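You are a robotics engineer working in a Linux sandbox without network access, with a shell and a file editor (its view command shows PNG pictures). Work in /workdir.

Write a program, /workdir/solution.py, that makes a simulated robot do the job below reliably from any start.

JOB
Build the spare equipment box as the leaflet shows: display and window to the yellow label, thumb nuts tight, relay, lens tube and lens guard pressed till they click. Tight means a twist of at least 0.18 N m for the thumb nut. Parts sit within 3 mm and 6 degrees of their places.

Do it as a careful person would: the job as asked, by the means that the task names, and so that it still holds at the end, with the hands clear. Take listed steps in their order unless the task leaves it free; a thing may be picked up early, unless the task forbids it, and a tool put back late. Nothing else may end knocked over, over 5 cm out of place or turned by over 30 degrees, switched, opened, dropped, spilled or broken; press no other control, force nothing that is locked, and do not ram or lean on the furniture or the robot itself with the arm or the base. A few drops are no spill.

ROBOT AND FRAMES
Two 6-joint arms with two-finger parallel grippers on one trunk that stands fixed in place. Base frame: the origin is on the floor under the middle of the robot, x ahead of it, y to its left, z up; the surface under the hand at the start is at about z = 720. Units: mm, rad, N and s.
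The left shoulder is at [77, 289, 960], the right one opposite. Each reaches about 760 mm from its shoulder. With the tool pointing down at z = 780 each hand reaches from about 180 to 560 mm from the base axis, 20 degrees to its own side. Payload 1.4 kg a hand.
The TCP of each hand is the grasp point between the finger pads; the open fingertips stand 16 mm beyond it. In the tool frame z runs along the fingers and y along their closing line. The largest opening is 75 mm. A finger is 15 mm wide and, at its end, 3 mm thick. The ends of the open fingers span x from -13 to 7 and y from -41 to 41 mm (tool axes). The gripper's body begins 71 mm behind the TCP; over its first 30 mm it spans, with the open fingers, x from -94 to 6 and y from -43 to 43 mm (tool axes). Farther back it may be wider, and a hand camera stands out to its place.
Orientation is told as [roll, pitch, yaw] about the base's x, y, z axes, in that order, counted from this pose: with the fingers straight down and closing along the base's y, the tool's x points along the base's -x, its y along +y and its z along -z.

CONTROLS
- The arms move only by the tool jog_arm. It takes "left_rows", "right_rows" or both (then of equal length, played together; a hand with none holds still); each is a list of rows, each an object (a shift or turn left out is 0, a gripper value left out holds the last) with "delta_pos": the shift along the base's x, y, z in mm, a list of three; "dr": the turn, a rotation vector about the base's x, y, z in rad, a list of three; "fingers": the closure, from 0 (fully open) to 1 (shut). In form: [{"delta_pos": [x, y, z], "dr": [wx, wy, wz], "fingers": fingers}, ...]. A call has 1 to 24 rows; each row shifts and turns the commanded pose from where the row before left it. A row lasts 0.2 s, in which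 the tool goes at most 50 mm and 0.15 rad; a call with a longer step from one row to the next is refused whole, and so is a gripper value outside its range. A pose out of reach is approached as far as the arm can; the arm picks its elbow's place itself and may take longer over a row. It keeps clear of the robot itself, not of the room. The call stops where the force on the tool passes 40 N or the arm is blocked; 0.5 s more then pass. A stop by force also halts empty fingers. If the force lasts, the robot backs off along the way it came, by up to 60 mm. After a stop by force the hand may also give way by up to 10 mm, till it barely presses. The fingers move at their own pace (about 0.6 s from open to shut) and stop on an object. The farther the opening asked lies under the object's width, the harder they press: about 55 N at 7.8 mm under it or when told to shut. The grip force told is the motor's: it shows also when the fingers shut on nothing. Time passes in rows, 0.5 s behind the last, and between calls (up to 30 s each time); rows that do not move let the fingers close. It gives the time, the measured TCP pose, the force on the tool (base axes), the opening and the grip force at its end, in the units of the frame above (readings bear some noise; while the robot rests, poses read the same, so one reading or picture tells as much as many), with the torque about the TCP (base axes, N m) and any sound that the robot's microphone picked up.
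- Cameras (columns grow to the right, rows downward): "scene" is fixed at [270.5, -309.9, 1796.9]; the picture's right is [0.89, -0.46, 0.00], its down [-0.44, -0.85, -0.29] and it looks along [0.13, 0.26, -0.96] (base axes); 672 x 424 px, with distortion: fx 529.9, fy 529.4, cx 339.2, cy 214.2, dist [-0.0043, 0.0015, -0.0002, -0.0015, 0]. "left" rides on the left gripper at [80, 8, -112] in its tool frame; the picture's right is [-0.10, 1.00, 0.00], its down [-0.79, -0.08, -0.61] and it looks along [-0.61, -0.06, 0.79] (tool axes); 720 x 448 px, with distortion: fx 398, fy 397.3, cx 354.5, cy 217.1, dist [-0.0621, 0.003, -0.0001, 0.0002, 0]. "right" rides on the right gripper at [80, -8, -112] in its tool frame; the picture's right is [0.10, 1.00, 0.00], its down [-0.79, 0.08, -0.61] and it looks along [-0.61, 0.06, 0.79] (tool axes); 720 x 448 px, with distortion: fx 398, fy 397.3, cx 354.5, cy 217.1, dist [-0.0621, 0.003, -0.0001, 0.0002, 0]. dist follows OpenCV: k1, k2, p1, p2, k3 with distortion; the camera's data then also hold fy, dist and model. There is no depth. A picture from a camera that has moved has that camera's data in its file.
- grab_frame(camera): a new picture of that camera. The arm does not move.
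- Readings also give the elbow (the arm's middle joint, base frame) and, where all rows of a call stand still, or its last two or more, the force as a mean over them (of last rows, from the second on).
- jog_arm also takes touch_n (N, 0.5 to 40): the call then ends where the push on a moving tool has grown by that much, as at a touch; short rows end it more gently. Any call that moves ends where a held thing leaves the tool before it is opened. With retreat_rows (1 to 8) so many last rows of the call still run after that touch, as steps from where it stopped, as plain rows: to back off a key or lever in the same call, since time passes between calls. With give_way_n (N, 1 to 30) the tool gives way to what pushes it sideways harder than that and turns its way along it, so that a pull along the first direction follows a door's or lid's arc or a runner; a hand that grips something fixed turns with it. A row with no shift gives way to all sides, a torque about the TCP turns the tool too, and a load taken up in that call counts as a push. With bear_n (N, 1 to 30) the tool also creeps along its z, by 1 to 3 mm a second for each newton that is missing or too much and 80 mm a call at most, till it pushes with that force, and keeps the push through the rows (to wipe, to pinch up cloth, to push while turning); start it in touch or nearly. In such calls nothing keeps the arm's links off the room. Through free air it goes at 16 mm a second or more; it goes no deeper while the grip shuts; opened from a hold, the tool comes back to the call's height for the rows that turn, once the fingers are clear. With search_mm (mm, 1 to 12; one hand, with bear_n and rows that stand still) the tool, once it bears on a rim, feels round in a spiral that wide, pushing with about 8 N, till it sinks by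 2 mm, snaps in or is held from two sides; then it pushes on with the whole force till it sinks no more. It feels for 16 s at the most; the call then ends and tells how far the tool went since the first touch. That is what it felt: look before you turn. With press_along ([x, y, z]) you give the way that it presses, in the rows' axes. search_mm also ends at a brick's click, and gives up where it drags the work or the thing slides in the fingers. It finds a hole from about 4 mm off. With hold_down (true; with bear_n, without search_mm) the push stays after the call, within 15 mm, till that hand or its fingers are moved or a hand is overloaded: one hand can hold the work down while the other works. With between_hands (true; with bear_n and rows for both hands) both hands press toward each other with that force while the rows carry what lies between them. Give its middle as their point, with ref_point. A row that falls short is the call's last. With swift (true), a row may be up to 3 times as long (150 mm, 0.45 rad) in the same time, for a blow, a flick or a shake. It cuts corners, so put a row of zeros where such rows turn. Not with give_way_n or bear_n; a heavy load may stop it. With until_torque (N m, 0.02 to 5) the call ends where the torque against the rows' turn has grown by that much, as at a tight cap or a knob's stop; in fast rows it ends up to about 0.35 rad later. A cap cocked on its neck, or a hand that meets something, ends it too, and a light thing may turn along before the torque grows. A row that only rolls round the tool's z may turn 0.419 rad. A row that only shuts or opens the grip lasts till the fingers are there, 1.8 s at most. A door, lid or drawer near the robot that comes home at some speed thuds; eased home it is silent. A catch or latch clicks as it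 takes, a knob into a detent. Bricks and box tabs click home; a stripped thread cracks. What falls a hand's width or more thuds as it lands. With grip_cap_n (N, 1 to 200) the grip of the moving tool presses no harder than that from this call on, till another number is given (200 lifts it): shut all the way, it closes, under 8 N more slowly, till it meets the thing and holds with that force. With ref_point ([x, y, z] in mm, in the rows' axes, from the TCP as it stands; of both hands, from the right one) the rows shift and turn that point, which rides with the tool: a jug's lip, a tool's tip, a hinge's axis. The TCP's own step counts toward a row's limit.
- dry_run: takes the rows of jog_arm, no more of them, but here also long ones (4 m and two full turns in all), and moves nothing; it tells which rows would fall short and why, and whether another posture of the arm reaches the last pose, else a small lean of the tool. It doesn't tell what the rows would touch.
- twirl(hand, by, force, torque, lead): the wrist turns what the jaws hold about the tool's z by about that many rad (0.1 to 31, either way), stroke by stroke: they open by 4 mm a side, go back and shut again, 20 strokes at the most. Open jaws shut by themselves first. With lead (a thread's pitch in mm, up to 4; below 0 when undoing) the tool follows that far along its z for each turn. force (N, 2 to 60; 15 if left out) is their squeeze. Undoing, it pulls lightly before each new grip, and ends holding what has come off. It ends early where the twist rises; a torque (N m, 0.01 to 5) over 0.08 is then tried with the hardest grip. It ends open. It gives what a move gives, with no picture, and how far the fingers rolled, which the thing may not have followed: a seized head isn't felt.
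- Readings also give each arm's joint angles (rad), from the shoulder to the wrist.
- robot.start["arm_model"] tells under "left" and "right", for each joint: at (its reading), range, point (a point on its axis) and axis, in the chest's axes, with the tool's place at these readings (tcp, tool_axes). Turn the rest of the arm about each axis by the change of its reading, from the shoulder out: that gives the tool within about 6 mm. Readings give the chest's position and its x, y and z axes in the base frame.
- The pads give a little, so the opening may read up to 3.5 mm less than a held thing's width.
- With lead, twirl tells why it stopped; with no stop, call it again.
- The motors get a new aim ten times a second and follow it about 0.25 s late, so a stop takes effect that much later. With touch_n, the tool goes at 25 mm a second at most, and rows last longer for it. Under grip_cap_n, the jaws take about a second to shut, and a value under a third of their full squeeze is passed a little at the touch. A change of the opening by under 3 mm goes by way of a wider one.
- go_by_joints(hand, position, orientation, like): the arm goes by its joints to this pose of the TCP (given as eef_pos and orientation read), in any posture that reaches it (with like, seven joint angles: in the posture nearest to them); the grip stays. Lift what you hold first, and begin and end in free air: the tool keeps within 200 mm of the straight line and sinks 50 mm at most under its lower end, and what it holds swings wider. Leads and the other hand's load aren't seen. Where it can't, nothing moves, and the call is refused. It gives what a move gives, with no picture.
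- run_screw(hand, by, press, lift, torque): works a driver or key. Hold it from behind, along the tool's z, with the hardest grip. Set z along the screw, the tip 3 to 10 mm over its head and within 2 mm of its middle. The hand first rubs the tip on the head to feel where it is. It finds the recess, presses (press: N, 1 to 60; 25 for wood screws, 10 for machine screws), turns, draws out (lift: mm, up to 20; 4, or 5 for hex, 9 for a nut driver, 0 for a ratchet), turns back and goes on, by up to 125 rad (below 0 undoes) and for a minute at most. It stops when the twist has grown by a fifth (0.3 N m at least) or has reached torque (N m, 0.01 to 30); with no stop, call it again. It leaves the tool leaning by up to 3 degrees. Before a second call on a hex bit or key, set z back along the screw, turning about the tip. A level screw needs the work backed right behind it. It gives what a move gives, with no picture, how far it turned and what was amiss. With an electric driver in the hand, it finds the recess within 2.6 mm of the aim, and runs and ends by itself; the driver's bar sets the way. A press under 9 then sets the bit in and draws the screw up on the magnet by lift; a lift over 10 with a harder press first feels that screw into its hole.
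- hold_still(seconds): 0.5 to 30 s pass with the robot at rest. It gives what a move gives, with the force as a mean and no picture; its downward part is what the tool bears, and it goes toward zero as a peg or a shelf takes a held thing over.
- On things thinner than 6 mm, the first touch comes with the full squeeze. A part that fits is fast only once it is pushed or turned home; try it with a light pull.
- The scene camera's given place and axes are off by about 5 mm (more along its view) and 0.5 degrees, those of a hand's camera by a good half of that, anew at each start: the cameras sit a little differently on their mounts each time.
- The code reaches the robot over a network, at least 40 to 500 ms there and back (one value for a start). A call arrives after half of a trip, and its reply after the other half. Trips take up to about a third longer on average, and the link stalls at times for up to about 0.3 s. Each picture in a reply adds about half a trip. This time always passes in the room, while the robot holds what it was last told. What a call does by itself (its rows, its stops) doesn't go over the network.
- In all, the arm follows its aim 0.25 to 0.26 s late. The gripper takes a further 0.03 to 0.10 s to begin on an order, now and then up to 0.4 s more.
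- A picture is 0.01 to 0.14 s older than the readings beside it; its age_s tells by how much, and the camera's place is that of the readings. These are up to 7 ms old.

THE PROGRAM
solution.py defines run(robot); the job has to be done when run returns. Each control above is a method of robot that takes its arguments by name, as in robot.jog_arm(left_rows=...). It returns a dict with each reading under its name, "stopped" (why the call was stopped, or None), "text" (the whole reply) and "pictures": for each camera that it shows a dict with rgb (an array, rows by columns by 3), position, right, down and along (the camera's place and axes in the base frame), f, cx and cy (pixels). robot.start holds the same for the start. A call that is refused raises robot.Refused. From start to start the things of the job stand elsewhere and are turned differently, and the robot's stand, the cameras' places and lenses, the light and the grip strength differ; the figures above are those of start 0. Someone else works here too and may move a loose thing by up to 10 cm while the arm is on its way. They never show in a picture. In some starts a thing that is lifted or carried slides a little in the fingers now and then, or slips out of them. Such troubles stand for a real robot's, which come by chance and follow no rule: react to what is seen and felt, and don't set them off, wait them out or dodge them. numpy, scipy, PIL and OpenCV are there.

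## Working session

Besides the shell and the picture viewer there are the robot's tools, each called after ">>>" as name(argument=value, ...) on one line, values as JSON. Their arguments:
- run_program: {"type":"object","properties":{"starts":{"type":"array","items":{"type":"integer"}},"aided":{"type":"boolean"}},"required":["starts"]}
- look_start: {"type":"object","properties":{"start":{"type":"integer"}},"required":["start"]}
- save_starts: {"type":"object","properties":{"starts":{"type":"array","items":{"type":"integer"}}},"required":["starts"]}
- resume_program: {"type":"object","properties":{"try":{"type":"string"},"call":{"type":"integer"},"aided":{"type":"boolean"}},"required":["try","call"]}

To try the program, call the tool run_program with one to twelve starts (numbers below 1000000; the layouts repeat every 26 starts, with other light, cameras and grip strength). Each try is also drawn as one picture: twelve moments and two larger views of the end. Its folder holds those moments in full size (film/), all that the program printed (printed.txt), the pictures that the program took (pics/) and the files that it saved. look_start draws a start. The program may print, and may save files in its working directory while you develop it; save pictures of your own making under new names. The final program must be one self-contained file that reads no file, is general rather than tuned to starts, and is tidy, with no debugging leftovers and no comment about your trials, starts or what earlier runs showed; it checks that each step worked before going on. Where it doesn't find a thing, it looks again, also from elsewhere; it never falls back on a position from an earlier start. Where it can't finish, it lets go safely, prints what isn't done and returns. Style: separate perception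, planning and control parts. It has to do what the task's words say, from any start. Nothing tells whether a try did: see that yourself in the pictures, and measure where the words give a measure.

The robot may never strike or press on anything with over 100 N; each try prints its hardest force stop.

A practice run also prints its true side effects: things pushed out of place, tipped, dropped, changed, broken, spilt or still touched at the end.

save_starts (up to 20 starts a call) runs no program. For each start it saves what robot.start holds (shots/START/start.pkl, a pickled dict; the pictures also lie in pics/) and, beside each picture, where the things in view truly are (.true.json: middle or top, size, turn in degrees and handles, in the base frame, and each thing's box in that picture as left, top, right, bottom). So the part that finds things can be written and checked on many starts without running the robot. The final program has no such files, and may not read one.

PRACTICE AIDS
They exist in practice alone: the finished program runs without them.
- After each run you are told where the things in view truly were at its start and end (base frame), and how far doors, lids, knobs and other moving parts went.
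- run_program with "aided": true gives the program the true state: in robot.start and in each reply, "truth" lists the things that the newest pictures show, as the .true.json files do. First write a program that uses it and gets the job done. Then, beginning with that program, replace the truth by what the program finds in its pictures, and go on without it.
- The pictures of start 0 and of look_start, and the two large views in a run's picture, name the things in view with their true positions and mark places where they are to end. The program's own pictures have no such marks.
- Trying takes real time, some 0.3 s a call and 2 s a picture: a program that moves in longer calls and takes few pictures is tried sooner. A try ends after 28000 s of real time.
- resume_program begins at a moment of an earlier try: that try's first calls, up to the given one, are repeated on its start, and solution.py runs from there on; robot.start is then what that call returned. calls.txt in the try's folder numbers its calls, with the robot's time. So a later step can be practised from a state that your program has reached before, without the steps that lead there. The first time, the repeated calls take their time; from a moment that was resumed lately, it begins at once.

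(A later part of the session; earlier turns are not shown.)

```bash
cd /workdir && wc runs/021_start28/log.txt && cut -c1-260 runs/021_start28/log.txt | head -330
```

```text
  365  5276 33481 runs/021_start28/log.txt
[154 0s] fit Seat(damper (-58.0, 40.0, 20.0))
[154 0s]  bring Seat(damper (-58.0, 40.0, 20.0))
[154 0s]   -> M(damper#1 G(left w20 t0 h-4 o40 c0.1 at[323. 281. 740.] ) -> P([316.8 -69.1 740. ] y130) h-25)
[154 0s]  pick damper#1 G(left w20 t0 h-4 o40 c0.1 at[323. 281. 740.] )
[155 296s]     ~ jog_a l 11 [  61.7  216.2 -121.3]  at [321.5, 278.0, 789.8] F [0.2, 0.4, 1.9] op 39.5  
[156 296s]     look damper#1:0.89/76[-0.2 -0.2] damper#3:0.86/68[-0.1  0.4] sleeve#11:0.58/25[-0.5 -0.2] drier#9:0.76/56[-0.1 -0.1] | low:  tool [323.6 279.2 788.4]
[157 298s]     ~ jog_a l 3 [  0.4   0.7 -30.1]  at [321.4, 278.9, 757.3] F [-0.2, -0.1, 1.4] op 39.5  
[158 298s]     look damper#1:0.81/83[-0.2 -0.2] damper#3:0.81/76[-0.1  0.4] sleeve#11:0.26/10[-0.5 -0.2] drier#9:0.72/60[-0.1 -0.1] | low:  tool [323.8 280.  755.9]
[159 300s]     ~ jog_a l 2 [ -0.4   0.1 -15.2]  at [321.7, 278.8, 742.2] F [-0.4, 0.7, 1.2] op 39.5  
[160 300s]     look damper#1:0.77/86[-0.1 -0.2] damper#3:0.82/79[-0.1  0.4] drier#9:0.70/61[-0.1 -0.1] sleeve#12:0.73/4[0.3 0.1] | low:  tool [324.2 280.1 740.7]
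[161 303s]     ~ jog_a l 2 [0. 0. 0.]  at [321.6, 278.9, 742.4] F [-0.1, 0.2, -0.1] op 18.1  
[162 303s]     look damper#1:0.71/46[ 0.7 -0.6] damper#3:0.84/36[-0.1  0.4] drier#9:0.70/61[-0.1 -0.1] sleeve#12:0.77/4[0.3 0.1] | low:  tool [324.2 280.3 740.8]
[163 305s]     ~ jog_a l 2 [ 0.6 -0.9 21.4]  at [321.6, 279.4, 762.9] F [-0.8, -0.8, -2.1] op 18.1  
[164 310s]    ~ jog_a l 21 [  -4.6 -333.4  107. ]  at [318.0, -55.0, 870.7] F [-3.5, 4.5, -1.0] op 18.1  
[165 310s]    look bracket#0:0.75/182[-0.  -0.1] damper#4:0.89/57[-0.3  0.1] damper#2:0.94/52[ 0.5 -0.2] nut#17:0.90/14[0.2 0.1] | low:  tool [318.7 -67.9 866.1]
[165 310s]    held P([318.2 -68.5 845.2] y51) true [318.0, -69.0] [846.0, 861.0] yaw 49.0 tilt 0 [([310.0, 2.0], 131.0)]
[165 310s]  enter left Seat(damper (-58.0, 40.0, 20.0))
[165 310s]   stroke P([317.2 -54.8 850.3] y23) 0
[166 314s]      ~ jog_a l 9 [  0.3  -0.3 -19.1]  at [317.3, -54.9, 852.3] F [-0.1, 0.2, 1.4] op 18.1  
[167 314s]     look bracket#0:0.75/158[0. 0.] damper#4:0.90/59[-0.3 -0. ] damper#2:0.93/53[ 0.5 -0.3] nut#17:0.88/13[0.2 0.1] | low:  tool [318.  -67.4 847.8]
[167 314s]     held P([317.5 -68.  827. ] y51) true [317.0, -68.0] [828.0, 843.0] yaw 48.0 tilt 1 [([310.0, 2.0], 131.0)]
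[167 314s]   stroke P([317.3 -54.9 850.2] y26) 12 0.00
[168 318s]      ~ jog_a l 12 [  0.1  -0.1 -12. ]  at [316.0, -54.7, 845.7] F [3.7, -3.7, 11.0] op 18.1  
[169 318s]     look bracket#0:0.76/150[0.  0.1] damper#4:0.90/60[-0.3 -0.1] damper#2:0.94/56[ 0.5 -0.3] nut#17:0.90/14[0.2 0.1] | low:  tool [317.1 -67.5 842.5]
[169 318s]     held P([316.6 -68.2 821.8] y51) true [316.0, -68.0] [822.0, 838.0] yaw 48.0 tilt 1 [([310.0, 2.0], 131.0)]
[169 318s]   miss left Seat(damper (-58.0, 40.0, 20.0))
[169 318s]    -> [-1.  -0.3 81.8  0. ]
[169 318s]   stroke P([317.8 -54.8 850.2] y26) 12 1.80
[170 324s]      ~ jog_a l 24 [0.4 2.2 7.5]  at [318.7, -55.3, 847.3] F [5.1, -4.8, 1.9] op 18.1  
[171 329s]      ~ jog_a l 18 [ 0.1 -2.  -7.5]  at [318.8, -54.1, 840.8] F [0.5, -0.1, 1.7] op 18.1  
[172 329s]     look bracket#0:0.77/151[0.1 0.1] damper#4:0.90/60[-0.3 -0.1] damper#2:0.94/56[ 0.5 -0.3] nut#17:0.89/11[0.2 0.1] | low:  tool [319.3 -66.7 836.9]
[172 329s]     held P([318.8 -67.2 816.2] y51) true [318.0, -68.0] [816.0, 831.0] yaw 48.0 tilt 1 [([310.0, 2.0], 131.0)]
[172 329s]   miss left Seat(damper (-58.0, 40.0, 20.0))
[172 329s]    -> [ 1.   0.7 76.2  0. ]
[172 329s]   stroke P([317.8 -54.8 850.2] y26) 12 0.00
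[173 333s]      ~ jog_a l 12 [0. 0. 0.]  at [317.5, -55.1, 840.4] F [0.3, -0.4, 0.7] op 17.8  
[174 333s]     look bracket#0:0.74/149[0.1 0.2] damper#4:0.90/60[-0.3 -0.1] damper#2:0.94/56[ 0.5 -0.3] nut#17:0.88/11[0.2 0.1] | low:  tool [318.8 -67.2 836.4]
[174 333s]     held P([318.3 -67.7 815.7] y51) true [318.0, -68.0] [816.0, 831.0] yaw 48.0 tilt 1 [([310.0, 2.0], 131.0)]
[174 333s]   miss left Seat(damper (-58.0, 40.0, 20.0))
[174 333s]    -> [ 0.5  0.1 75.7  0. ]
[174 333s]   stroke P([317.8 -54.8 850.2] y26) 12 1.80
[175 340s]      ~ jog_a l 24 [-0.1  2.   7.5]  at [318.5, -52.1, 847.4] F [5.7, -6.9, 0.6] op 17.8  
[176 344s]      ~ jog_a l 18 [ 0.1 -2.  -7.5]  at [317.4, -55.7, 846.1] F [3.7, -4.3, 8.5] op 17.8  
[177 344s]     look bracket#0:0.76/154[0.1 0.2] damper#4:0.90/60[-0.3 -0.1] damper#2:0.93/56[ 0.5 -0.3] nut#17:0.88/16[0.2 0.1] | low:  tool [318.  -68.7 842.8]
[177 344s]     held P([317.4 -69.3 822.2] y51) true [317.0, -70.0] [822.0, 838.0] yaw 48.0 tilt 1 [([310.0, 2.0], 131.0)]
[177 344s]   miss left Seat(damper (-58.0, 40.0, 20.0))
[177 344s]    -> [-0.4 -1.5 82.2  0. ]
[177 344s]   stroke P([318.  -54.3 850.2] y26) 12 0.00
[178 348s]      ~ jog_a l 12 [0.1 0.5 0. ]  at [317.8, -55.1, 842.3] F [1.2, -0.2, 0.5] op 17.8  
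[179 348s]     look bracket#0:0.76/151[0.1 0.2] damper#4:0.90/60[-0.2 -0.2] damper#2:0.94/56[ 0.6 -0.3] nut#17:0.87/11[0.2 0.1] | low:  tool [318.5 -67.4 838.4]
[179 348s]     held P([317.8 -67.8 817.9] y51) true [317.0, -69.0] [818.0, 833.0] yaw 48.0 tilt 1 [([310.0, 2.0], 131.0)]
[179 348s]   miss left Seat(damper (-58.0, 40.0, 20.0))
[179 348s]    -> [-0.1  0.  77.9  0. ]
[179 348s]  lower left Seat(damper (-58.0, 40.0, 20.0)) 6 [8.00 0.02] touch_n=15
[180 353s]     ~ jog_a l 13 [ -0.1  -0.6 -67.8] {'touch_n': np.int64(15)} at [318.3, -54.7, 774.0] F [0.1, -0.8, 1.2] op 17.8  
[180 353s]   -> 9.56
[180 353s]  lower left Seat(damper (-58.0, 40.0, 20.0)) -4
[181 355s]     ~ jog_a l 5 [-0.  -0.1 -9.9]  at [318.7, -55.0, 764.6] F [-0.2, 0.7, 1.7] op 17.8  
[181 355s]   -> 0.08
[182 355s]    look bracket#0:0.60/134[0.4 0.7] damper#4:0.88/76[-0.3 -0.2] damper#2:0.92/65[ 0.6 -0.3] nut#16:0.46/10[ 1.3 -0.6] | low:  tool [318.8 -67.2 761. ]
[182 355s]    held P([318.  -67.5 740.5] y51) true [318.0, -69.0] [740.0, 755.0] yaw 48.0 tilt 1 [([310.0, 2.0], 131.0)]
[182 355s]  miss left Seat(damper (-58.0, 40.0, 20.0))
[182 355s]   -> [-0.2 -0.2  0.5  0. ]
[183 357s]    ~ jog_a l 2 [0. 0. 0.]  at [319.1, -55.2, 764.3] F [-0.7, 1.2, 1.6] op 30.1  
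[184 360s]    ~ jog_a l 9 [ 1.5  0.5 97.9]  at [319.2, -54.1, 858.5] F [1.1, -1.5, -1.0] op 30.1  
[185 360s]    look damper#1:0.86/57[0.2 0.8] bracket#0:0.71/164[0.3 0.7] damper#4:0.92/59[-0.3 -0.1] damper#2:0.93/52[ 0.5 -0.2] | low:  tool [319.1 -66.7 854.3]
[185 360s] CHECKPOINT 1damper real 94s cpu 6s pics 13
[185 360s] fit Seat(damper (58.0, 40.0, 20.0))
[185 360s]  bring Seat(damper (58.0, 40.0, 20.0))
[185 360s]   -> M(damper#2 G(right w20 t0 h22 o40 c0.0 at[ 339. -186.  740.] ) -> P([242.   20.3 740. ] y131) h75)
[185 360s]  pick damper#2 G(right w20 t0 h22 o40 c0.0 at[ 339. -186.  740.] )
[185 360s]   park left
[186 367s]      ~ jog_a l 24 [-84.7 533.2 125.5]  at [236.1, 480.5, 986.7] F [0.6, 1.3, 0.9] op 30.1  
[187 368s]      ~ jog_a l 2 [-7.5  3.2  0.3]  at [227.9, 483.6, 987.4] F [0.3, 0.8, 0.7] op 30.1  
[188 373s]     ~ jog_a r 20 [ 130.9  337.2 -193.7]  at [336.3, -176.4, 790.0] F [0.1, -0.2, 1.3] op 40.0  
[189 373s]     look damper#2:0.77/76[ 0.6 -0.2] nut#16:0.63/72[ 1.2 -0.5] damper#4:0.84/76[-0.3 -0. ] nut#17:0.74/66[0.2 0.2] | low:  tool [ 338.3 -186.1  786.7]
[190 376s]     ~ jog_a r 3 [ -0.7   0.3 -29.8]  at [337.2, -174.8, 758.2] F [-0.2, 0.3, 1.1] op 40.0  
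[191 376s]     look damper#2:0.73/83[ 0.6 -0.1] nut#16:0.66/53[ 1.1 -0.4] damper#4:0.89/83[-0.3  0. ] nut#17:0.73/60[0.2 0.2] | low:  tool [ 339.4 -185.4  755.1]
[192 378s]     ~ jog_a r 2 [ -0.3   0.7 -15.4]  at [337.0, -173.9, 744.7] F [-0.3, -0.7, 1.5] op 40.0  
[193 378s]     look damper#2:0.72/86[ 0.6 -0.1] nut#16:0.60/41[ 1.1 -0.4] damper#4:0.89/86[-0.3  0. ] nut#17:0.67/44[0.2 0.2] | low:  tool [ 339.4 -184.5  741.6]
[194 380s]     ~ jog_a r 2 [0. 0. 0.]  at [336.8, -174.4, 743.9] F [-0.1, 0.7, -0.1] op 18.5  
[195 380s]     look damper#2:0.67/47[ 0.7 -0. ] nut#16:0.61/77[ 1.1 -0.4] damper#4:0.89/86[-0.3  0. ] nut#17:0.68/17[0.2 0.2] | low:  tool [ 339.1 -184.9  740.7]
[196 383s]     ~ jog_a r 2 [-0.3  0.7 21.1]  at [336.7, -173.8, 764.8] F [1.4, 0.2, -2.0] op 18.5  
[197 387s]    ~ jog_a r 19 [-107.8  215.   105.8]  at [230.5, 39.9, 872.7] F [-1.4, -2.8, 0.1] op 18.5  
[198 387s]    look bracket#0:0.77/246[0.2 0.4] drier#9:0.82/42[-0.1  0.1] sleeve#12:0.75/55[0.4 0.2] sleeve#11:0.77/31[-0.4 -0. ] | low:  tool [243.7  19.4 867.1]
[198 387s]    held P([243.9  19.3 846.4] y162) true [243.0, 18.0] [847.0, 862.0] yaw 161.0 tilt 0 [([310.0, 2.0], 131.0)]
[198 387s]  enter right Seat(damper (58.0, 40.0, 20.0))
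[198 387s]   stroke P([228.5  40.9 851.3] y79) 0
[199 391s]      ~ jog_a r 9 [ -0.4   0.5 -18.3]  at [228.7, 40.5, 853.0] F [0.0, -0.4, 0.7] op 18.5  
[200 391s]     look bracket#0:0.80/208[0.2 0.4] drier#9:0.80/42[-0.1  0.1] sleeve#12:0.75/57[0.4 0.2] sleeve#11:0.77/32[-0.4 -0. ] | low:  tool [241.   20.  847.5]
[200 391s]     held P([241.1  19.8 826.8] y162) true [240.0, 19.0] [828.0, 843.0] yaw 161.0 tilt 0 [([310.0, 2.0], 131.0)]
[200 391s]   stroke P([229.6  40.7 851.3] y79) 12 0.00
[201 395s]      ~ jog_a r 12 [  1.1  -0.3 -12. ]  at [230.1, 41.3, 841.4] F [0.4, 2.2, 0.4] op 18.5  
[202 395s]     look bracket#0:0.85/178[0.2 0.4] drier#9:0.82/43[-0.1  0.1] sleeve#12:0.76/57[0.4 0.2] sleeve#11:0.74/27[-0.4 -0. ] | low:  tool [242.6  20.6 835.9]
[202 395s]     held P([242.8  20.5 815.2] y162) true [242.0, 19.0] [815.0, 830.0] yaw 161.0 tilt 0 [([310.0, 2.0], 131.0)]
[202 395s]   miss right Seat(damper (58.0, 40.0, 20.0))
[202 395s]    -> [ 0.8  0.4 75.2  0. ]
[202 395s]  lower right Seat(damper (58.0, 40.0, 20.0)) 6 [8.00 0.02] touch_n=15
[203 400s]     ~ jog_a r 13 [  0.1   0.9 -66.9] {'touch_n': np.int64(15)} at [228.7, 41.7, 775.3] F [0.6, 0.3, 1.1] op 18.5  
[203 400s]   -> 8.82
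[203 400s]  lower right Seat(damper (58.0, 40.0, 20.0)) -4
[204 402s]     ~ jog_a r 5 [ 0.   0.2 -9.9]  at [229.3, 42.1, 765.3] F [-0.9, -0.9, 5.3] op 18.5  
[204 402s]   -> -1.22
[205 402s]    look bracket#0:0.64/70[-0.1  0.5] damper#1:0.97/8[-0.4  0.5] drier#9:0.83/34[-0.1  0.1] sleeve#12:0.66/22[0.4 0.2] | low:  tool [242.3  20.9 759.9]
[205 402s]    held P([242.4  20.8 739.2] y162) true [242.0, 20.0] [740.0, 755.0] yaw 161.0 tilt 1 [([310.0, 2.0], 131.0)]
[205 402s]  miss right Seat(damper (58.0, 40.0, 20.0))
[205 402s]   -> [ 0.6  0.6 -0.8  0. ]
[206 404s]    ~ jog_a r 2 [0. 0. 0.]  at [229.2, 42.0, 765.2] F [-0.2, -1.4, 2.7] op 29.7  
[207 407s]    ~ jog_a r 9 [-0.5 -0.9 96.3]  at [228.9, 40.0, 859.0] F [0.7, 2.6, -1.5] op 29.7  
[208 407s]    look damper#2:0.74/60[-0.5 -0.1] bracket#0:0.77/218[-0.1  0.4] drier#9:0.80/42[-0.1  0.1] sleeve#12:0.73/55[0.4 0.3] | low:  tool [241.2  19.3 852.9]
[208 407s] CHECKPOINT 2damper real 159s cpu 10s pics 22
[208 407s] fit Seat(damper (-58.0, -40.0, 20.0))
[208 407s]  bring Seat(damper (-58.0, -40.0, 20.0))
[208 407s]   -> M(damper#3 G(left w20 t0 h-3 o40 c0.1 at[373. 286. 740.] ) -> P([378.1 -15.4 740. ] y131) h-75)
[208 407s]  pick damper#3 G(left w20 t0 h-3 o40 c0.1 at[373. 286. 740.] )
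[208 407s]   park right
[209 414s]      ~ jog_a r 24 [  23.9 -530.9  120.1]  at [253.8, -489.4, 980.0] F [3.6, -2.3, 0.5] op 29.7  
[210 416s]      ~ jog_a r 5 [-45.6 -23.6   2.9]  at [208.6, -513.6, 982.8] F [1.3, -2.3, 2.0] op 29.7  
[211 420s]     ~ jog_a l 16 [ 144.  -198.1 -197.6]  at [371.6, 285.2, 790.6] F [0.4, -0.3, 1.6] op 39.6  
[212 420s]     look damper#3:0.87/75[0.1 0.6] drier#9:0.69/60[-0.1  0.1] sleeve#12:0.76/63[0.4 0.3] plate#5:0.85/43[-0.2  0.5] | low:  tool [373.4 286.2 788.9]
[213 422s]     ~ jog_a l 3 [ -0.2   0.8 -30.1]  at [370.1, 285.8, 760.1] F [0.3, 0.2, 0.8] op 39.6  
[214 422s]     look damper#3:0.81/81[0.1 0.6] drier#9:0.67/65[-0.1  0.1] sleeve#12:0.78/66[0.4 0.3] cell#8:0.90/10[0.1 0.4] | low:  tool [372.1 286.9 758.6]
[215 424s]     ~ jog_a l 2 [ -0.2  -0.1 -15.5]  at [370.1, 285.1, 744.5] F [0.2, -0.1, 0.8] op 39.6  
[216 424s]     look damper#3:0.78/86[0.1 0.5] drier#9:0.67/69[-0.1  0.1] sleeve#12:0.77/67[0.4 0.3] cell#8:0.83/8[0.1 0.4] | low:  tool [372.1 286.7 742.9]
[217 427s]     ~ jog_a l 2 [0. 0. 0.]  at [369.9, 285.0, 744.1] F [0.6, 0.2, 1.4] op 17.6  
[218 427s]     look damper#3:0.65/45[ 0.2 -0.5] drier#9:0.67/69[-0.1  0.1] sleeve#12:0.81/67[0.4 0.3] cell#8:0.86/7[0.1 0.4] | low:  tool [371.9 286.5 742.5]
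[219 429s]     ~ jog_a l 3 [-0.9  0.3 23.1]  at [369.1, 285.8, 765.5] F [1.3, -0.5, -1.9] op 17.6  
[220 434s]    ~ jog_a l 21 [   6.2 -286.4  103.4]  at [376.3, -2.7, 871.2] F [-5.1, 4.3, -0.9] op 17.6  
[221 434s]    look damper#1:0.85/52[-0.2  0.5] bracket#0:0.70/172[0.1 0.5] nut#17:0.81/11[0.2 0.2] damper#4:0.93/44[-0.3  0. ] | low:  tool [379.1 -15.  869.8]
[221 434s]    held P([378.4 -15.3 847.4] y0) true [377.0, -17.0] [848.0, 863.0] yaw -2.0 tilt 0 [([310.0, 2.0], 131.0)]
[221 434s]  enter left Seat(damper (-58.0, -40.0, 20.0))
[221 434s]   stroke P([376.1  -2.7 848.6] y82) 0
[222 438s]      ~ jog_a l 9 [  0.1  -1.2 -18.9]  at [377.5, -2.8, 852.0] F [0.4, 0.2, 0.2] op 17.6  
[223 438s]     look damper#1:0.83/55[-0.2  0.5] bracket#0:0.69/147[0.2 0.5] nut#17:0.88/11[0.2 0.2] damper#4:0.93/41[-0.3  0. ] | low:  tool [379.5 -15.4 850.8]
[223 438s]     held P([378.9 -15.8 828.5] y0) true [378.0, -18.0] [828.0, 844.0] yaw -2.0 tilt 0 [([310.0, 2.0], 131.0)]
[223 438s]   stroke P([376.9  -2.3 848.4] y87) 12 0.00
[224 442s]      ~ jog_a l 12 [  0.8   0.5 -12.1]  at [376.5, -1.2, 840.1] F [-0.1, 0.7, 0.2] op 17.6  
[225 442s]     look damper#1:0.84/56[-0.1  0.6] bracket#0:0.71/141[0.2 0.5] damper#2:0.89/14[-0.3 -0.1] nut#17:0.88/10[0.2 0.2] | low:  tool [379.1 -13.1 839. ]
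[225 442s]     held P([378.5 -13.5 816.7] y0) true [378.0, -16.0] [817.0, 832.0] yaw -2.0 tilt 1 [([310.0, 2.0], 131.0)]
[225 442s]   miss left Seat(damper (-58.0, -40.0, 20.0))
[225 442s]    -> [ 0.1  1.7 76.7  0. ]
[225 442s]  lower left Seat(damper (-58.0, -40.0, 20.0)) 6 [8.00 0.02] touch_n=15
[226 447s]     ~ jog_a l 13 [  0.   -0.6 -67.2] {'touch_n': np.int64(15)} at [377.5, -2.3, 771.7] F [-1.1, 0.4, 0.3] op 17.6  
[226 447s]   -> 8.33
[226 447s]  lower left Seat(damper (-58.0, -40.0, 20.0)) -4
[227 449s]     ~ jog_a l 5 [ 0.  -0.1 -9.9]  at [377.0, -1.1, 763.4] F [2.6, -2.9, 1.6] op 17.6  
[227 449s]   -> 0.08
[228 449s]    look bracket#0:0.52/96[0.2 0.6] damper#1:0.86/70[0.  0.7] damper#4:0.91/50[-0.3  0. ] hood#15:0.70/19[-0.1  0.4] | low:  tool [379.6 -12.7 762.3]
[228 449s]    held P([379.1 -13.  740.1] y0) true [378.0, -15.0] [740.0, 755.0] yaw -2.0 tilt 1 [([310.0, 2.0], 131.0)]
[228 449s]  miss left Seat(damper (-58.0, -40.0, 20.0))
[228 449s]   -> [0.6 2.  0.1 0. ]
[229 451s]    ~ jog_a l 2 [0. 0. 0.]  at [376.9, -1.1, 762.6] F [1.0, -0.1, 0.7] op 29.9  
[230 454s]    ~ jog_a l 9 [-0.1  2.6 97.3]  at [375.6, 2.3, 859.8] F [0.5, 0.5, -0.9] op 29.9  
[231 454s]    look damper#3:0.85/58[0.1 0.9] damper#1:0.83/54[0.1 0.8] bracket#0:0.65/174[0.3 0.7] damper#2:0.90/14[-0.2 -0. ] | low:  tool [377.8 -10.  858.7]
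[231 454s] CHECKPOINT 3damper real 240s cpu 13s pics 31
[231 454s] fit Seat(damper (58.0, -40.0, 20.0))
[231 454s]  bring Seat(damper (58.0, -40.0, 20.0))
< truncated lines 159-172 >
...7s]     ~ jog_a r 2 [ 0.8 -0.5 21.2]  at [277.6, -126.7, 765.3] F [3.9, 1.8, -3.0] op 17.0  
[243 482s]    ~ jog_a r 18 [ 17.1 219.1 106.5]  at [295.1, 92.5, 872.2] F [-2.0, -3.9, -1.1] op 17.0  
[244 482s]    look bracket#0:0.69/159[0.1 0.5] damper#3:0.82/33[-0.2  0.8] drier#9:0.75/22[-0.   0.1] sleeve#12:0.67/59[0.4 0.3] | low:  tool [306.1  72.8 865.3]
[244 482s]    held P([305.8  72.1 844.6] y125) true [305.0, 71.0] [845.0, 860.0] yaw 124.0 tilt 0 [([310.0, 2.0], 131.0)]
[244 482s]  enter right Seat(damper (58.0, -40.0, 20.0))
[244 482s]   stroke P([291.4  93.4 852.6] y84) 0
[245 485s]      ~ jog_a r 9 [ -1.4   1.8 -18.9]  at [293.5, 94.2, 854.4] F [0.2, 0.1, -0.2] op 17.0  
[246 485s]     look bracket#0:0.73/141[0.  0.5] damper#3:0.83/41[-0.2  0.7] drier#9:0.75/16[-0.   0.1] sleeve#12:0.67/60[0.5 0.3] | low:  tool [302.6  75.3 847.6]
[246 485s]     held P([302.3  74.6 826.9] y125) true [301.0, 73.0] [827.0, 842.0] yaw 124.0 tilt 0 [([310.0, 2.0], 131.0)]
[246 485s]   stroke P([293.3  92.1 852.6] y82) 12 0.00
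[247 489s]      ~ jog_a r 12 [  1.9  -1.3 -12. ]  at [294.4, 93.3, 843.1] F [-0.5, 0.2, 0.7] op 17.0  
[248 489s]     look bracket#0:0.72/136[-0.   0.4] damper#3:0.83/47[-0.2  0.7] drier#9:0.76/10[-0.   0.1] sleeve#12:0.69/62[0.5 0.3] | low:  tool [303.6  74.1 836.5]
[248 489s]     held P([303.3  73.4 815.6] y125) true [303.0, 73.0] [816.0, 831.0] yaw 124.0 tilt 0 [([310.0, 2.0], 131.0)]
[248 489s]   miss right Seat(damper (58.0, -40.0, 20.0))
[248 489s]    -> [ 1.2  1.  75.6  0. ]
[248 489s]  lower right Seat(damper (58.0, -40.0, 20.0)) 6 [8.00 0.02] touch_n=15
[249 494s]     ~ jog_a r 13 [  0.2   1.  -67. ] {'touch_n': np.int64(15)} at [293.4, 93.7, 775.9] F [-3.0, -5.1, 1.0] op 17.0  
[249 494s]   -> 8.35
[249 494s]  lower right Seat(damper (58.0, -40.0, 20.0)) -4
[250 496s]     ~ jog_a r 5 [  0.    0.2 -10. ]  at [294.0, 93.9, 766.9] F [-1.3, -1.1, 2.5] op 17.0  
[250 496s]   -> -0.72
[251 496s]    look bracket#0:0.70/77[-0.2  0.5] damper#3:0.80/59[-0.4  0.6] sleeve#12:0.65/69[0.5 0.3] cell#8:0.70/52[0.2 0.4] | low:  tool [303.6  73.5 760.7]
[251 496s]    held P([303.2  72.8 739.9] y124) true [303.0, 72.0] [740.0, 755.0] yaw 124.0 tilt 0 [([310.0, 2.0], 131.0)]
[251 496s]  miss right Seat(damper (58.0, -40.0, 20.0))
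[251 496s]   -> [ 1.1  0.2 -0.1  0. ]
[252 498s]    ~ jog_a r 2 [0. 0. 0.]  at [294.1, 94.0, 766.7] F [0.9, -0.6, 1.3] op 30.4  
[253 501s]    ~ jog_a r 9 [ 0.5 -0.4 97.1]  at [294.0, 91.9, 860.5] F [0.3, 0.8, -1.7] op 30.4  
[254 501s]    look damper#4:0.76/58[-0.3  0.8] bracket#0:0.68/144[-0.4  0.4] damper#3:0.81/42[-0.6  0.6] sleeve#12:0.70/60[0.4 0.3] | low:  tool [303.4  72.4 853.3]
[254 501s] CHECKPOINT 4damper real 313s cpu 17s pics 40
[254 501s] fit Seat(plate (0.0, 0.0, 35.0))
[254 501s]  bring Seat(plate (0.0, 0.0, 35.0))
[254 501s]   pick plate#5 G(left w46.7 t10 h86 o60 c4.4 at[570. 252. 743.] )
[254 501s]    park right
[255 509s]       ~ jog_a r 24 [   9.3 -563.2  122.2]  at [302.8, -472.1, 981.4] F [3.4, -3.0, 2.1] op 30.4  
[256 512s]       ~ jog_a r 8 [-95.7 -43.7  -1.1]  at [207.9, -514.3, 981.8] F [1.8, -1.7, 0.6] op 30.4  
[257 516s]      ~ jog_a l 19 [ 332.5 -227.2 -197.7]  at [558.7, 254.2, 789.5] F [-1.3, 0.0, 1.6] op 59.7  
[258 516s]      look plate#5:0.80/472[-0.1  0.7] sleeve#11:0.73/94[-0.3  0.1] | low:  tool [557.1 252.5 789.1]
[259 519s]      ~ jog_a l 6 [ 11.8  -1.2 -30.4]  at [570.9, 253.8, 759.6] F [0.9, 0.2, 0.4] op 59.7  
[260 519s]      look plate#5:0.74/465[0.  0.7] sleeve#11:0.67/43[-0.3  0.1] | low:  tool [566.6 252.1 758.8]
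[261 522s]      ~ jog_a l 4 [  2.9  -0.2 -12. ]  at [573.0, 254.1, 748.0] F [-2.7, -0.3, 0.6] op 59.7  
[262 522s]      look plate#5:0.75/454[0.1 0.7] sleeve#11:0.77/30[-0.2  0.1] | low:  tool [568.5 251.8 747.6]
[263 524s]      ~ jog_a l 2 [0. 0. 0.]  at [575.0, 254.5, 747.8] F [6.6, 0.8, 0.9] op 46.1  
[264 524s]      look plate#5:0.76/439[0.6 0.1] sleeve#11:0.85/23[-0.2  0.1] | low:  tool [571.1 251.9 747.9]
[265 527s]      ~ jog_a l 5 [ 0.3  0.9 23.6]  at [571.4, 254.6, 769.0] F [4.7, 0.1, -2.2] op 46.1  
[265 527s]   put_down M(plate#5 G(left w46.7 t10 h86 o60 c4.4 at[570. 252. 743.] ) -> P([326. 268. 720.] y173) h-7)
[266 533s]      ~ jog_a l 24 [-224.1   33.6   48.7]  at [349.7, 287.6, 818.5] F [2.6, -1.4, -1.9] op 46.1  
[267 535s]      ~ jog_a l 6 [-18.1   3.5 -50.7]  at [331.8, 292.5, 767.4] F [-2.4, -1.0, 1.0] op 46.1  
[268 535s]      look sleeve#11:0.53/31[-0.2  0.1] drier#9:0.73/56[0.  0.2] hood#15:0.91/8[-0.1  0.4] | low:  tool [333.6 294.1 769.1]
[268 535s]      held P([330.6 268.7 741.2] y173) true [330.0, 268.0] [740.0, 757.0] yaw 173.0 tilt 1 [([310.0, 2.0], 131.0)]
[269 537s]      ~ jog_a l 2 [ -5.3   0.5 -16.5]  at [326.0, 293.6, 751.2] F [-3.6, 1.1, -0.1] op 46.1  
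[270 538s]      ~ jog_a l 2 [ 0.1 -0.1 -4.5]  at [327.4, 294.1, 746.8] F [-0.8, -0.5, -1.0] op 46.1  
[271 540s]      ~ jog_a l 2 [0. 0. 0.]  at [327.4, 294.0, 746.6] F [1.3, -0.4, -0.8] op 56.4  
[272 541s]      ~ jog_a l 3 [-0.1  2.  24.8]  at [326.8, 294.4, 770.3] F [0.4, 0.1, -1.2] op 56.4  
[273 541s]      look plate#5:0.79/444[0.1 0.7] sleeve#11:0.67/63[-0.2  0.1] drier#9:0.71/52[0.  0.2] hood#15:0.77/18[-0.1  0.4] | low:  tool [328.8 295.9 771.4]
[273 541s]   -> M(plate#5 G(left w46.7 t0 h353 o67 c0.1 at[330. 295. 742.] ) -> P([309.6   2.5 755. ] y131) h311)
[273 541s]  pick plate#5 G(left w46.7 t0 h353 o67 c0.1 at[330. 295. 742.] )
[274 546s]     ~ jog_a l 4 [ 0.5  0.4 16.9]  at [326.6, 295.4, 790.9] F [-3.8, 1.4, 1.3] op 66.3  
[275 546s]     look plate#5:0.80/440[0.2 0.7] sleeve#11:0.63/57[-0.3  0.1] drier#9:0.69/31[-0.   0.2] | low:  tool [329.3 297.5 789.2]
[276 548s]     ~ jog_a l 3 [ -0.6  -0.6 -30. ]  at [326.3, 295.2, 759.9] F [-1.2, 0.6, 2.7] op 66.3  
[277 548s]     look plate#5:0.77/435[0.3 0.6] sleeve#11:0.63/20[-0.3  0.1] drier#9:0.70/24[-0.   0.2] | low:  tool [328.9 297.2 758.3]
[278 550s]     ~ jog_a l 2 [  0.1  -0.  -12.3]  at [326.7, 294.9, 748.2] F [-0.7, -0.2, 0.7] op 66.3  
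[279 550s]     look plate#5:0.76/436[0.3 0.6] sleeve#11:0.77/10[-0.3  0.1] drier#9:0.72/24[-0.   0.2] | low:  tool [329.4 296.7 746.7]
[280 553s]     ~ jog_a l 2 [0. 0. 0.]  at [326.6, 294.7, 748.2] F [-1.9, -0.9, 1.9] op 46.3  
[281 553s]     look plate#5:0.75/423[0.5 0.7] sleeve#11:0.87/3[-0.3  0.1] drier#9:0.72/57[-0.   0.2] sleeve#12:0.87/2[0.5 0.4] | low:  tool [329.1 296.4 746.7]
[282 555s]     ~ jog_a l 3 [-0.8  1.  23.9]  at [327.1, 295.6, 770.4] F [0.5, 0.7, -4.1] op 46.3  
[283 560s]    ~ jog_a l 19 [  -0.  -261.6  104.6]  at [329.2, 33.4, 873.2] F [-1.1, 2.6, -2.6] op 46.3  
[284 560s]    look sleeve#12:0.81/62[0.5 0.4] nut#17:0.89/27[0.2 0.2] cell#8:0.82/49[0.3 0.5] | low:  tool [331.1  21.1 870.9]
[284 560s]    held P([312.1   3.9 843.7] y131) true [311.0, 3.0] [843.0, 859.0] yaw 131.0 tilt 0 [([310.0, 2.0], 131.0)]
[284 560s]  enter left Seat(plate (0.0, 0.0, 35.0))
[284 560s]   stroke P([326.8  32.  854.5] y50) 0
[285 563s]      ~ jog_a l 9 [  0.3  -0.9 -18.3]  at [327.5, 33.9, 856.7] F [-0.1, -0.8, -2.2] op 46.3  
[286 563s]     look sleeve#12:0.79/66[0.5 0.4] nut#17:0.79/49[0.2 0.2] cell#8:0.85/49[0.3 0.5] | low:  tool [329.8  22.6 854.5]
[286 563s]     held P([310.9   5.2 827.3] y131) true [310.0, 4.0] [826.0, 842.0] yaw 131.0 tilt 0 [([310.0, 2.0], 131.0)]
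[286 563s]   stroke P([326.3  31.2 854.5] y50) 12 0.00
[287 568s]      ~ jog_a l 12 [ -0.5  -0.8 -11.9]  at [326.8, 30.7, 844.5] F [3.6, -3.0, -3.1] op 46.3  
[288 568s]     look bracket#0:0.60/38[-0.4  0.5] sleeve#12:0.78/66[0.5 0.4] nut#17:0.81/50[0.2 0.2] cell#8:0.90/26[0.3 0.5] | low:  tool [329.2  19.6 841.8]
[288 568s]     held P([310.3   2.3 814.5] y131) true [310.0, 1.0] [813.0, 829.0] yaw 131.0 tilt 0 [([310.0, 2.0], 131.0)]
[288 568s]   miss left Seat(plate (0.0, 0.0, 35.0))
[288 568s]    -> [ 0.7 -0.2 59.5 -0.1]
[288 568s]   stroke P([326.3  31.2 854.5] y50) 12 1.80
[289 574s]      ~ jog_a l 24 [-0.3  2.   7.5]  at [326.3, 33.4, 851.0] F [2.3, -2.5, -1.4] op 46.3  
[290 579s]      ~ jog_a l 18 [ 0.3 -2.  -7.5]  at [327.6, 32.5, 844.6] F [1.6, -1.0, -1.5] op 46.3  
[291 579s]     look bracket#0:0.53/39[-0.4  0.5] sleeve#12:0.79/66[0.5 0.4] nut#17:0.78/50[0.2 0.2] cell#8:0.89/37[0.3 0.4] | low:  tool [329.7  21.1 841.9]
[291 579s]     held P([311.    3.7 814.5] y131) true [310.0, 2.0] [814.0, 830.0] yaw 131.0 tilt 1 [([310.0, 2.0], 131.0)]
[291 579s]   miss left Seat(plate (0.0, 0.0, 35.0))
[291 579s]    -> [ 1.3  1.2 59.5  0. ]
[291 579s]   stroke P([326.3  31.2 854.5] y50) 12 0.00
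[292 583s]      ~ jog_a l 12 [0. 0. 0.]  at [327.2, 31.4, 845.8] F [0.5, 0.1, -0.5] op 46.3  
[293 583s]     look bracket#0:0.62/34[-0.4  0.5] sleeve#12:0.79/66[0.5 0.4] nut#17:0.80/50[0.2 0.3] cell#8:0.91/32[0.3 0.4] | low:  tool [329.7  20.3 843.1]
[293 583s]     held P([310.9   2.8 815.9] y131) true [310.0, 1.0] [816.0, 832.0] yaw 131.0 tilt 0 [([310.0, 2.0], 131.0)]
[293 583s]   miss left Seat(plate (0.0, 0.0, 35.0))
[293 583s]    -> [ 1.3  0.4 60.9 -0.1]
[293 583s]   stroke P([326.3  31.2 854.5] y50) 12 1.80
[294 590s]      ~ jog_a l 24 [-0.3  2.   7.5]  at [326.7, 33.4, 852.8] F [2.9, -3.4, -2.3] op 46.3  
[295 594s]      ~ jog_a l 18 [ 0.3 -2.  -7.5]  at [327.9, 32.2, 847.3] F [0.1, 0.5, -2.2] op 46.3  
[296 594s]     look bracket#0:0.59/32[-0.4  0.5] sleeve#12:0.79/66[0.5 0.3] nut#17:0.80/50[0.2 0.3] cell#8:0.88/42[0.3 0.4] | low:  tool [330.2  20.8 844.6]
[296 594s]     held P([311.3   3.6 817.3] y131) true [311.0, 2.0] [817.0, 833.0] yaw 131.0 tilt 0 [([310.0, 2.0], 131.0)]
[296 594s]   miss left Seat(plate (0.0, 0.0, 35.0))
[296 594s]    -> [ 1.7  1.1 62.3 -0.1]
[296 594s]  lower left Seat(plate (0.0, 0.0, 35.0)) 6 [8.00 0.02] touch_n=15
[297 598s]     ~ jog_a l 10 [ -0.   -0.4 -51.6] {'touch_n': np.int64(15)} at [327.0, 32.1, 794.9] F [3.4, -1.8, -4.0] op 46.3  
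[297 598s]   -> 10.16
[297 598s]  lower left Seat(plate (0.0, 0.0, 35.0)) -4
[298 600s]     ~ jog_a l 5 [ -0.   -0.1 -10.1]  at [327.1, 32.8, 786.0] F [-0.5, -0.3, -0.5] op 46.3  
[298 600s]   -> 1.19
[299 600s]    look bracket#0:0.48/132[0.1 0.3] drier#9:0.84/8[-0.   0.2] sleeve#12:0.80/13[0.5 0.3] | low:  tool [329.1  21.6 784.3]
[299 600s]    held P([310.3   4.3 757.1] y131) true [310.0, 3.0] [756.0, 772.0] yaw 131.0 tilt 0 [([310.0, 2.0], 131.0)]
[299 600s]  miss left Seat(plate (0.0, 0.0, 35.0))
[299 600s]   -> [ 0.2  2.   2.1 -0.3]
[300 602s]    ~ jog_a l 2 [0. 0. 0.]  at [326.0, 33.3, 785.0] F [1.5, -1.5, -1.0] op 56.2  
[301 605s]    ~ jog_a l 8 [-0.1  3.  83.2]  at [326.1, 34.4, 867.7] F [0.3, 0.9, -0.9] op 56.2  
[302 605s]    look plate#5:0.81/403[ 0.  -0.2] bracket#0:0.48/120[-0.   0.2] sleeve#12:0.81/62[0.5 0.3] nut#17:0.74/48[0.2 0.2] | low:  tool [327.9  22.7 865. ]
[302 605s] CHECKPOINT 5plate real 460s cpu 27s pics 58
[302 605s] fit Seat(gauge (0.0, -26.0, 4.4))
[302 605s]  bring Seat(gauge (0.0, -26.0, 4.4))
[302 605s]   -> M(gauge#6 G(right w39.5 t0 h-98 o60 c2.0 at[ 597. -363.  754.] ) -> P([329.7  19.9 759.4] y131) h131)
[302 605s]  pick gauge#6 G(right w39.5 t0 h-98 o60 c2.0 at[ 597. -363.  754.] )
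[302 605s]   park left
[303 612s]      ~ jog_a l 23 [-97.9 447.7 120.6]  at [227.5, 482.2, 988.6] F [-0.2, -1.9, -0.8] op 56.2  
[304 616s]     ~ jog_a r 18 [ 379.8  147.4 -160.6]  at [587.1, -366.5, 821.5] F [-8.2, 2.2, 0.1] op 59.5  
[305 616s]     look gauge#6:0.61/209[ 1. -1.] | low:  tool [ 582.6 -361.9  811.7]
[306 619s]     ~ jog_a r 3 [ 14.4  -1.2 -29.2]  at [602.8, -367.6, 794.0] F [-6.4, 0.3, -0.6] op 59.5  
[307 619s]     look gauge#6:0.57/186[ 1.1 -1.1] | low:  tool [ 594.7 -362.8  783.8]
[308 621s]     ~ jog_a r 3 [  3.7  -0.4 -27.6]  at [605.6, -367.7, 764.9] F [6.5, -1.6, 0.2] op 59.5  
[309 621s]     look gauge#6:0.50/204[ 1.2 -1.1] | low:  tool [ 597.5 -362.6  754.7]
[310 624s]     ~ jog_a r 2 [0. 0. 0.]  at [606.9, -368.1, 766.1] F [-2.1, 0.6, -0.5] op 39.3  
[311 624s]     look gauge#6:0.48/171[ 1.5 -0.6] | low:  tool [ 599.5 -363.   756.5]
[312 626s]     ~ jog_a r 2 [ 1.2  0.2 21.7]  at [606.0, -366.3, 784.8] F [10.1, -1.3, -2.8] op 39.3  
[313 632s]    ~ jog_a r 24 [-83.9 161.6  94.2]  at [521.3, -205.9, 880.4] F [-4.7, -0.7, -2.3] op 39.3  
[314 638s]    ~ jog_a r 24 [-146.2  199.4   -0.7]  at [377.9, -6.1, 878.0] F [-2.1, -2.3, -2.6] op 39.5  
[315 642s]    ~ jog_a r 15 [-53.8  52.1 -44.9]  at [323.9, 47.7, 836.8] F [-0.4, -0.7, 0.5] op 39.5  
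[316 642s]    look plate#5:0.79/371[-0.  0.] bracket#0:0.47/99[-0.   0.2] drier#9:0.85/55[-0.   0.1] sleeve#12:0.67/28[0.5 0.3] | low:  tool [333.9  27.3 828.4]
[316 642s]    held P([335.1  27.9 791.3] y131) true [333.0, 27.0] [785.0, 831.0] yaw 130.0 tilt 2 [([310.0, 2.0], 131.0)]
[316 642s]  enter right Seat(gauge (0.0, -26.0, 4.4))
[316 642s]   stroke P([318.6  40.5 816.5] y18) 0
[317 645s]      ~ jog_a r 9 [ -4.1  -4.5 -18.2]  at [318.9, 42.0, 818.4] F [-0.1, 0.0, -0.6] op 39.5  
[318 645s]     look plate#5:0.79/364[-0.  0.] bracket#0:0.46/110[0.  0.1] drier#9:0.87/57[-0.   0.1] sleeve#12:0.74/6[0.5 0.3] | low:  tool [328.2  22.3 810.7]
[318 645s]     held P([329.   22.8 773.4] y131) true [328.0, 22.0] [768.0, 814.0] yaw 130.0 tilt 2 [([310.0, 2.0], 131.0)]
[318 645s]   stroke P([319.5  39.2 816.4] y21) 12 0.00
[319 649s]      ~ jog_a r 12 [  0.8  -1.3 -12.1]  at [320.6, 39.2, 808.4] F [-0.9, 0.7, 7.5] op 39.5  
[320 649s]     look plate#5:0.76/355[-0.1  0. ] bracket#0:0.48/142[0.1 0.2] drier#9:0.81/57[-0.   0.1] | low:  tool [329.8  19.7 801.6]
[320 649s]     held P([330.4  20.4 764.8] y131) true [329.0, 19.0] [760.0, 805.0] yaw 131.0 tilt 1 [([310.0, 2.0], 131.0)]
[320 649s]   miss right Seat(gauge (0.0, -26.0, 4.4))
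[320 649s]    -> [0.9 0.3 5.4 0. ]
[320 649s]   stroke P([319.5  39.2 816.4] y21) 12 1.80
[321 656s]      ~ jog_a r 24 [-1.9 -0.7  7.5]  at [319.9, 40.5, 811.9] F [1.5, 2.6, -2.1] op 39.5  
[322 660s]      ~ jog_a r 18 [ 1.9  0.7 -7.5]  at [320.7, 39.4, 809.1] F [-1.9, -2.1, 4.8] op 39.5  
[323 660s]     look plate#5:0.76/357[-0.   0.1] bracket#0:0.50/142[0.1 0.2] drier#9:0.84/57[-0.1  0.1] | low:  tool [329.8  19.9 802.3]
[323 660s]     held P([330.3  20.4 765.6] y131) true [330.0, 19.0] [760.0, 805.0] yaw 131.0 tilt 1 [([310.0, 2.0], 131.0)]
[323 660s]   miss right Seat(gauge (0.0, -26.0, 4.4))
[323 660s]    -> [ 0.7  0.3  6.2 -0.1]
[323 660s]   stroke P([319.5  39.2 816.4] y21) 12 0.00
[324 665s]      ~ jog_a r 12 [0. 0. 0.]  at [320.8, 39.7, 808.4] F [-0.3, 3.0, 8.0] op 39.4  
[325 665s]     look plate#5:0.76/361[-0.   0.1] bracket#0:0.51/138[0.2 0.2] drier#9:0.85/57[-0.1  0.1] | low:  tool [329.8  20.3 801.5]
[325 665s]     held P([330.6  20.7 765.3] y131) true [330.0, 20.0] [760.0, 804.0] yaw 130.0 tilt 1 [([310.0, 2.0], 131.0)]
[325 665s]   miss right Seat(gauge (0.0, -26.0, 4.4))
[325 665s]    -> [ 1.   0.5  5.9 -0.2]
[325 665s]   stroke P([319.5  39.2 816.4] y21) 12 1.80
[326 671s]      ~ jog_a r 24 [-1.9 -0.7  7.5]  at [319.6, 39.8, 812.9] F [1.7, 3.3, -2.2] op 39.5  
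[327 676s]      ~ jog_a r 18 [ 1.9  0.7 -7.5]  at [320.5, 39.7, 808.9] F [-1.5, -1.8, 3.4] op 39.5  
```

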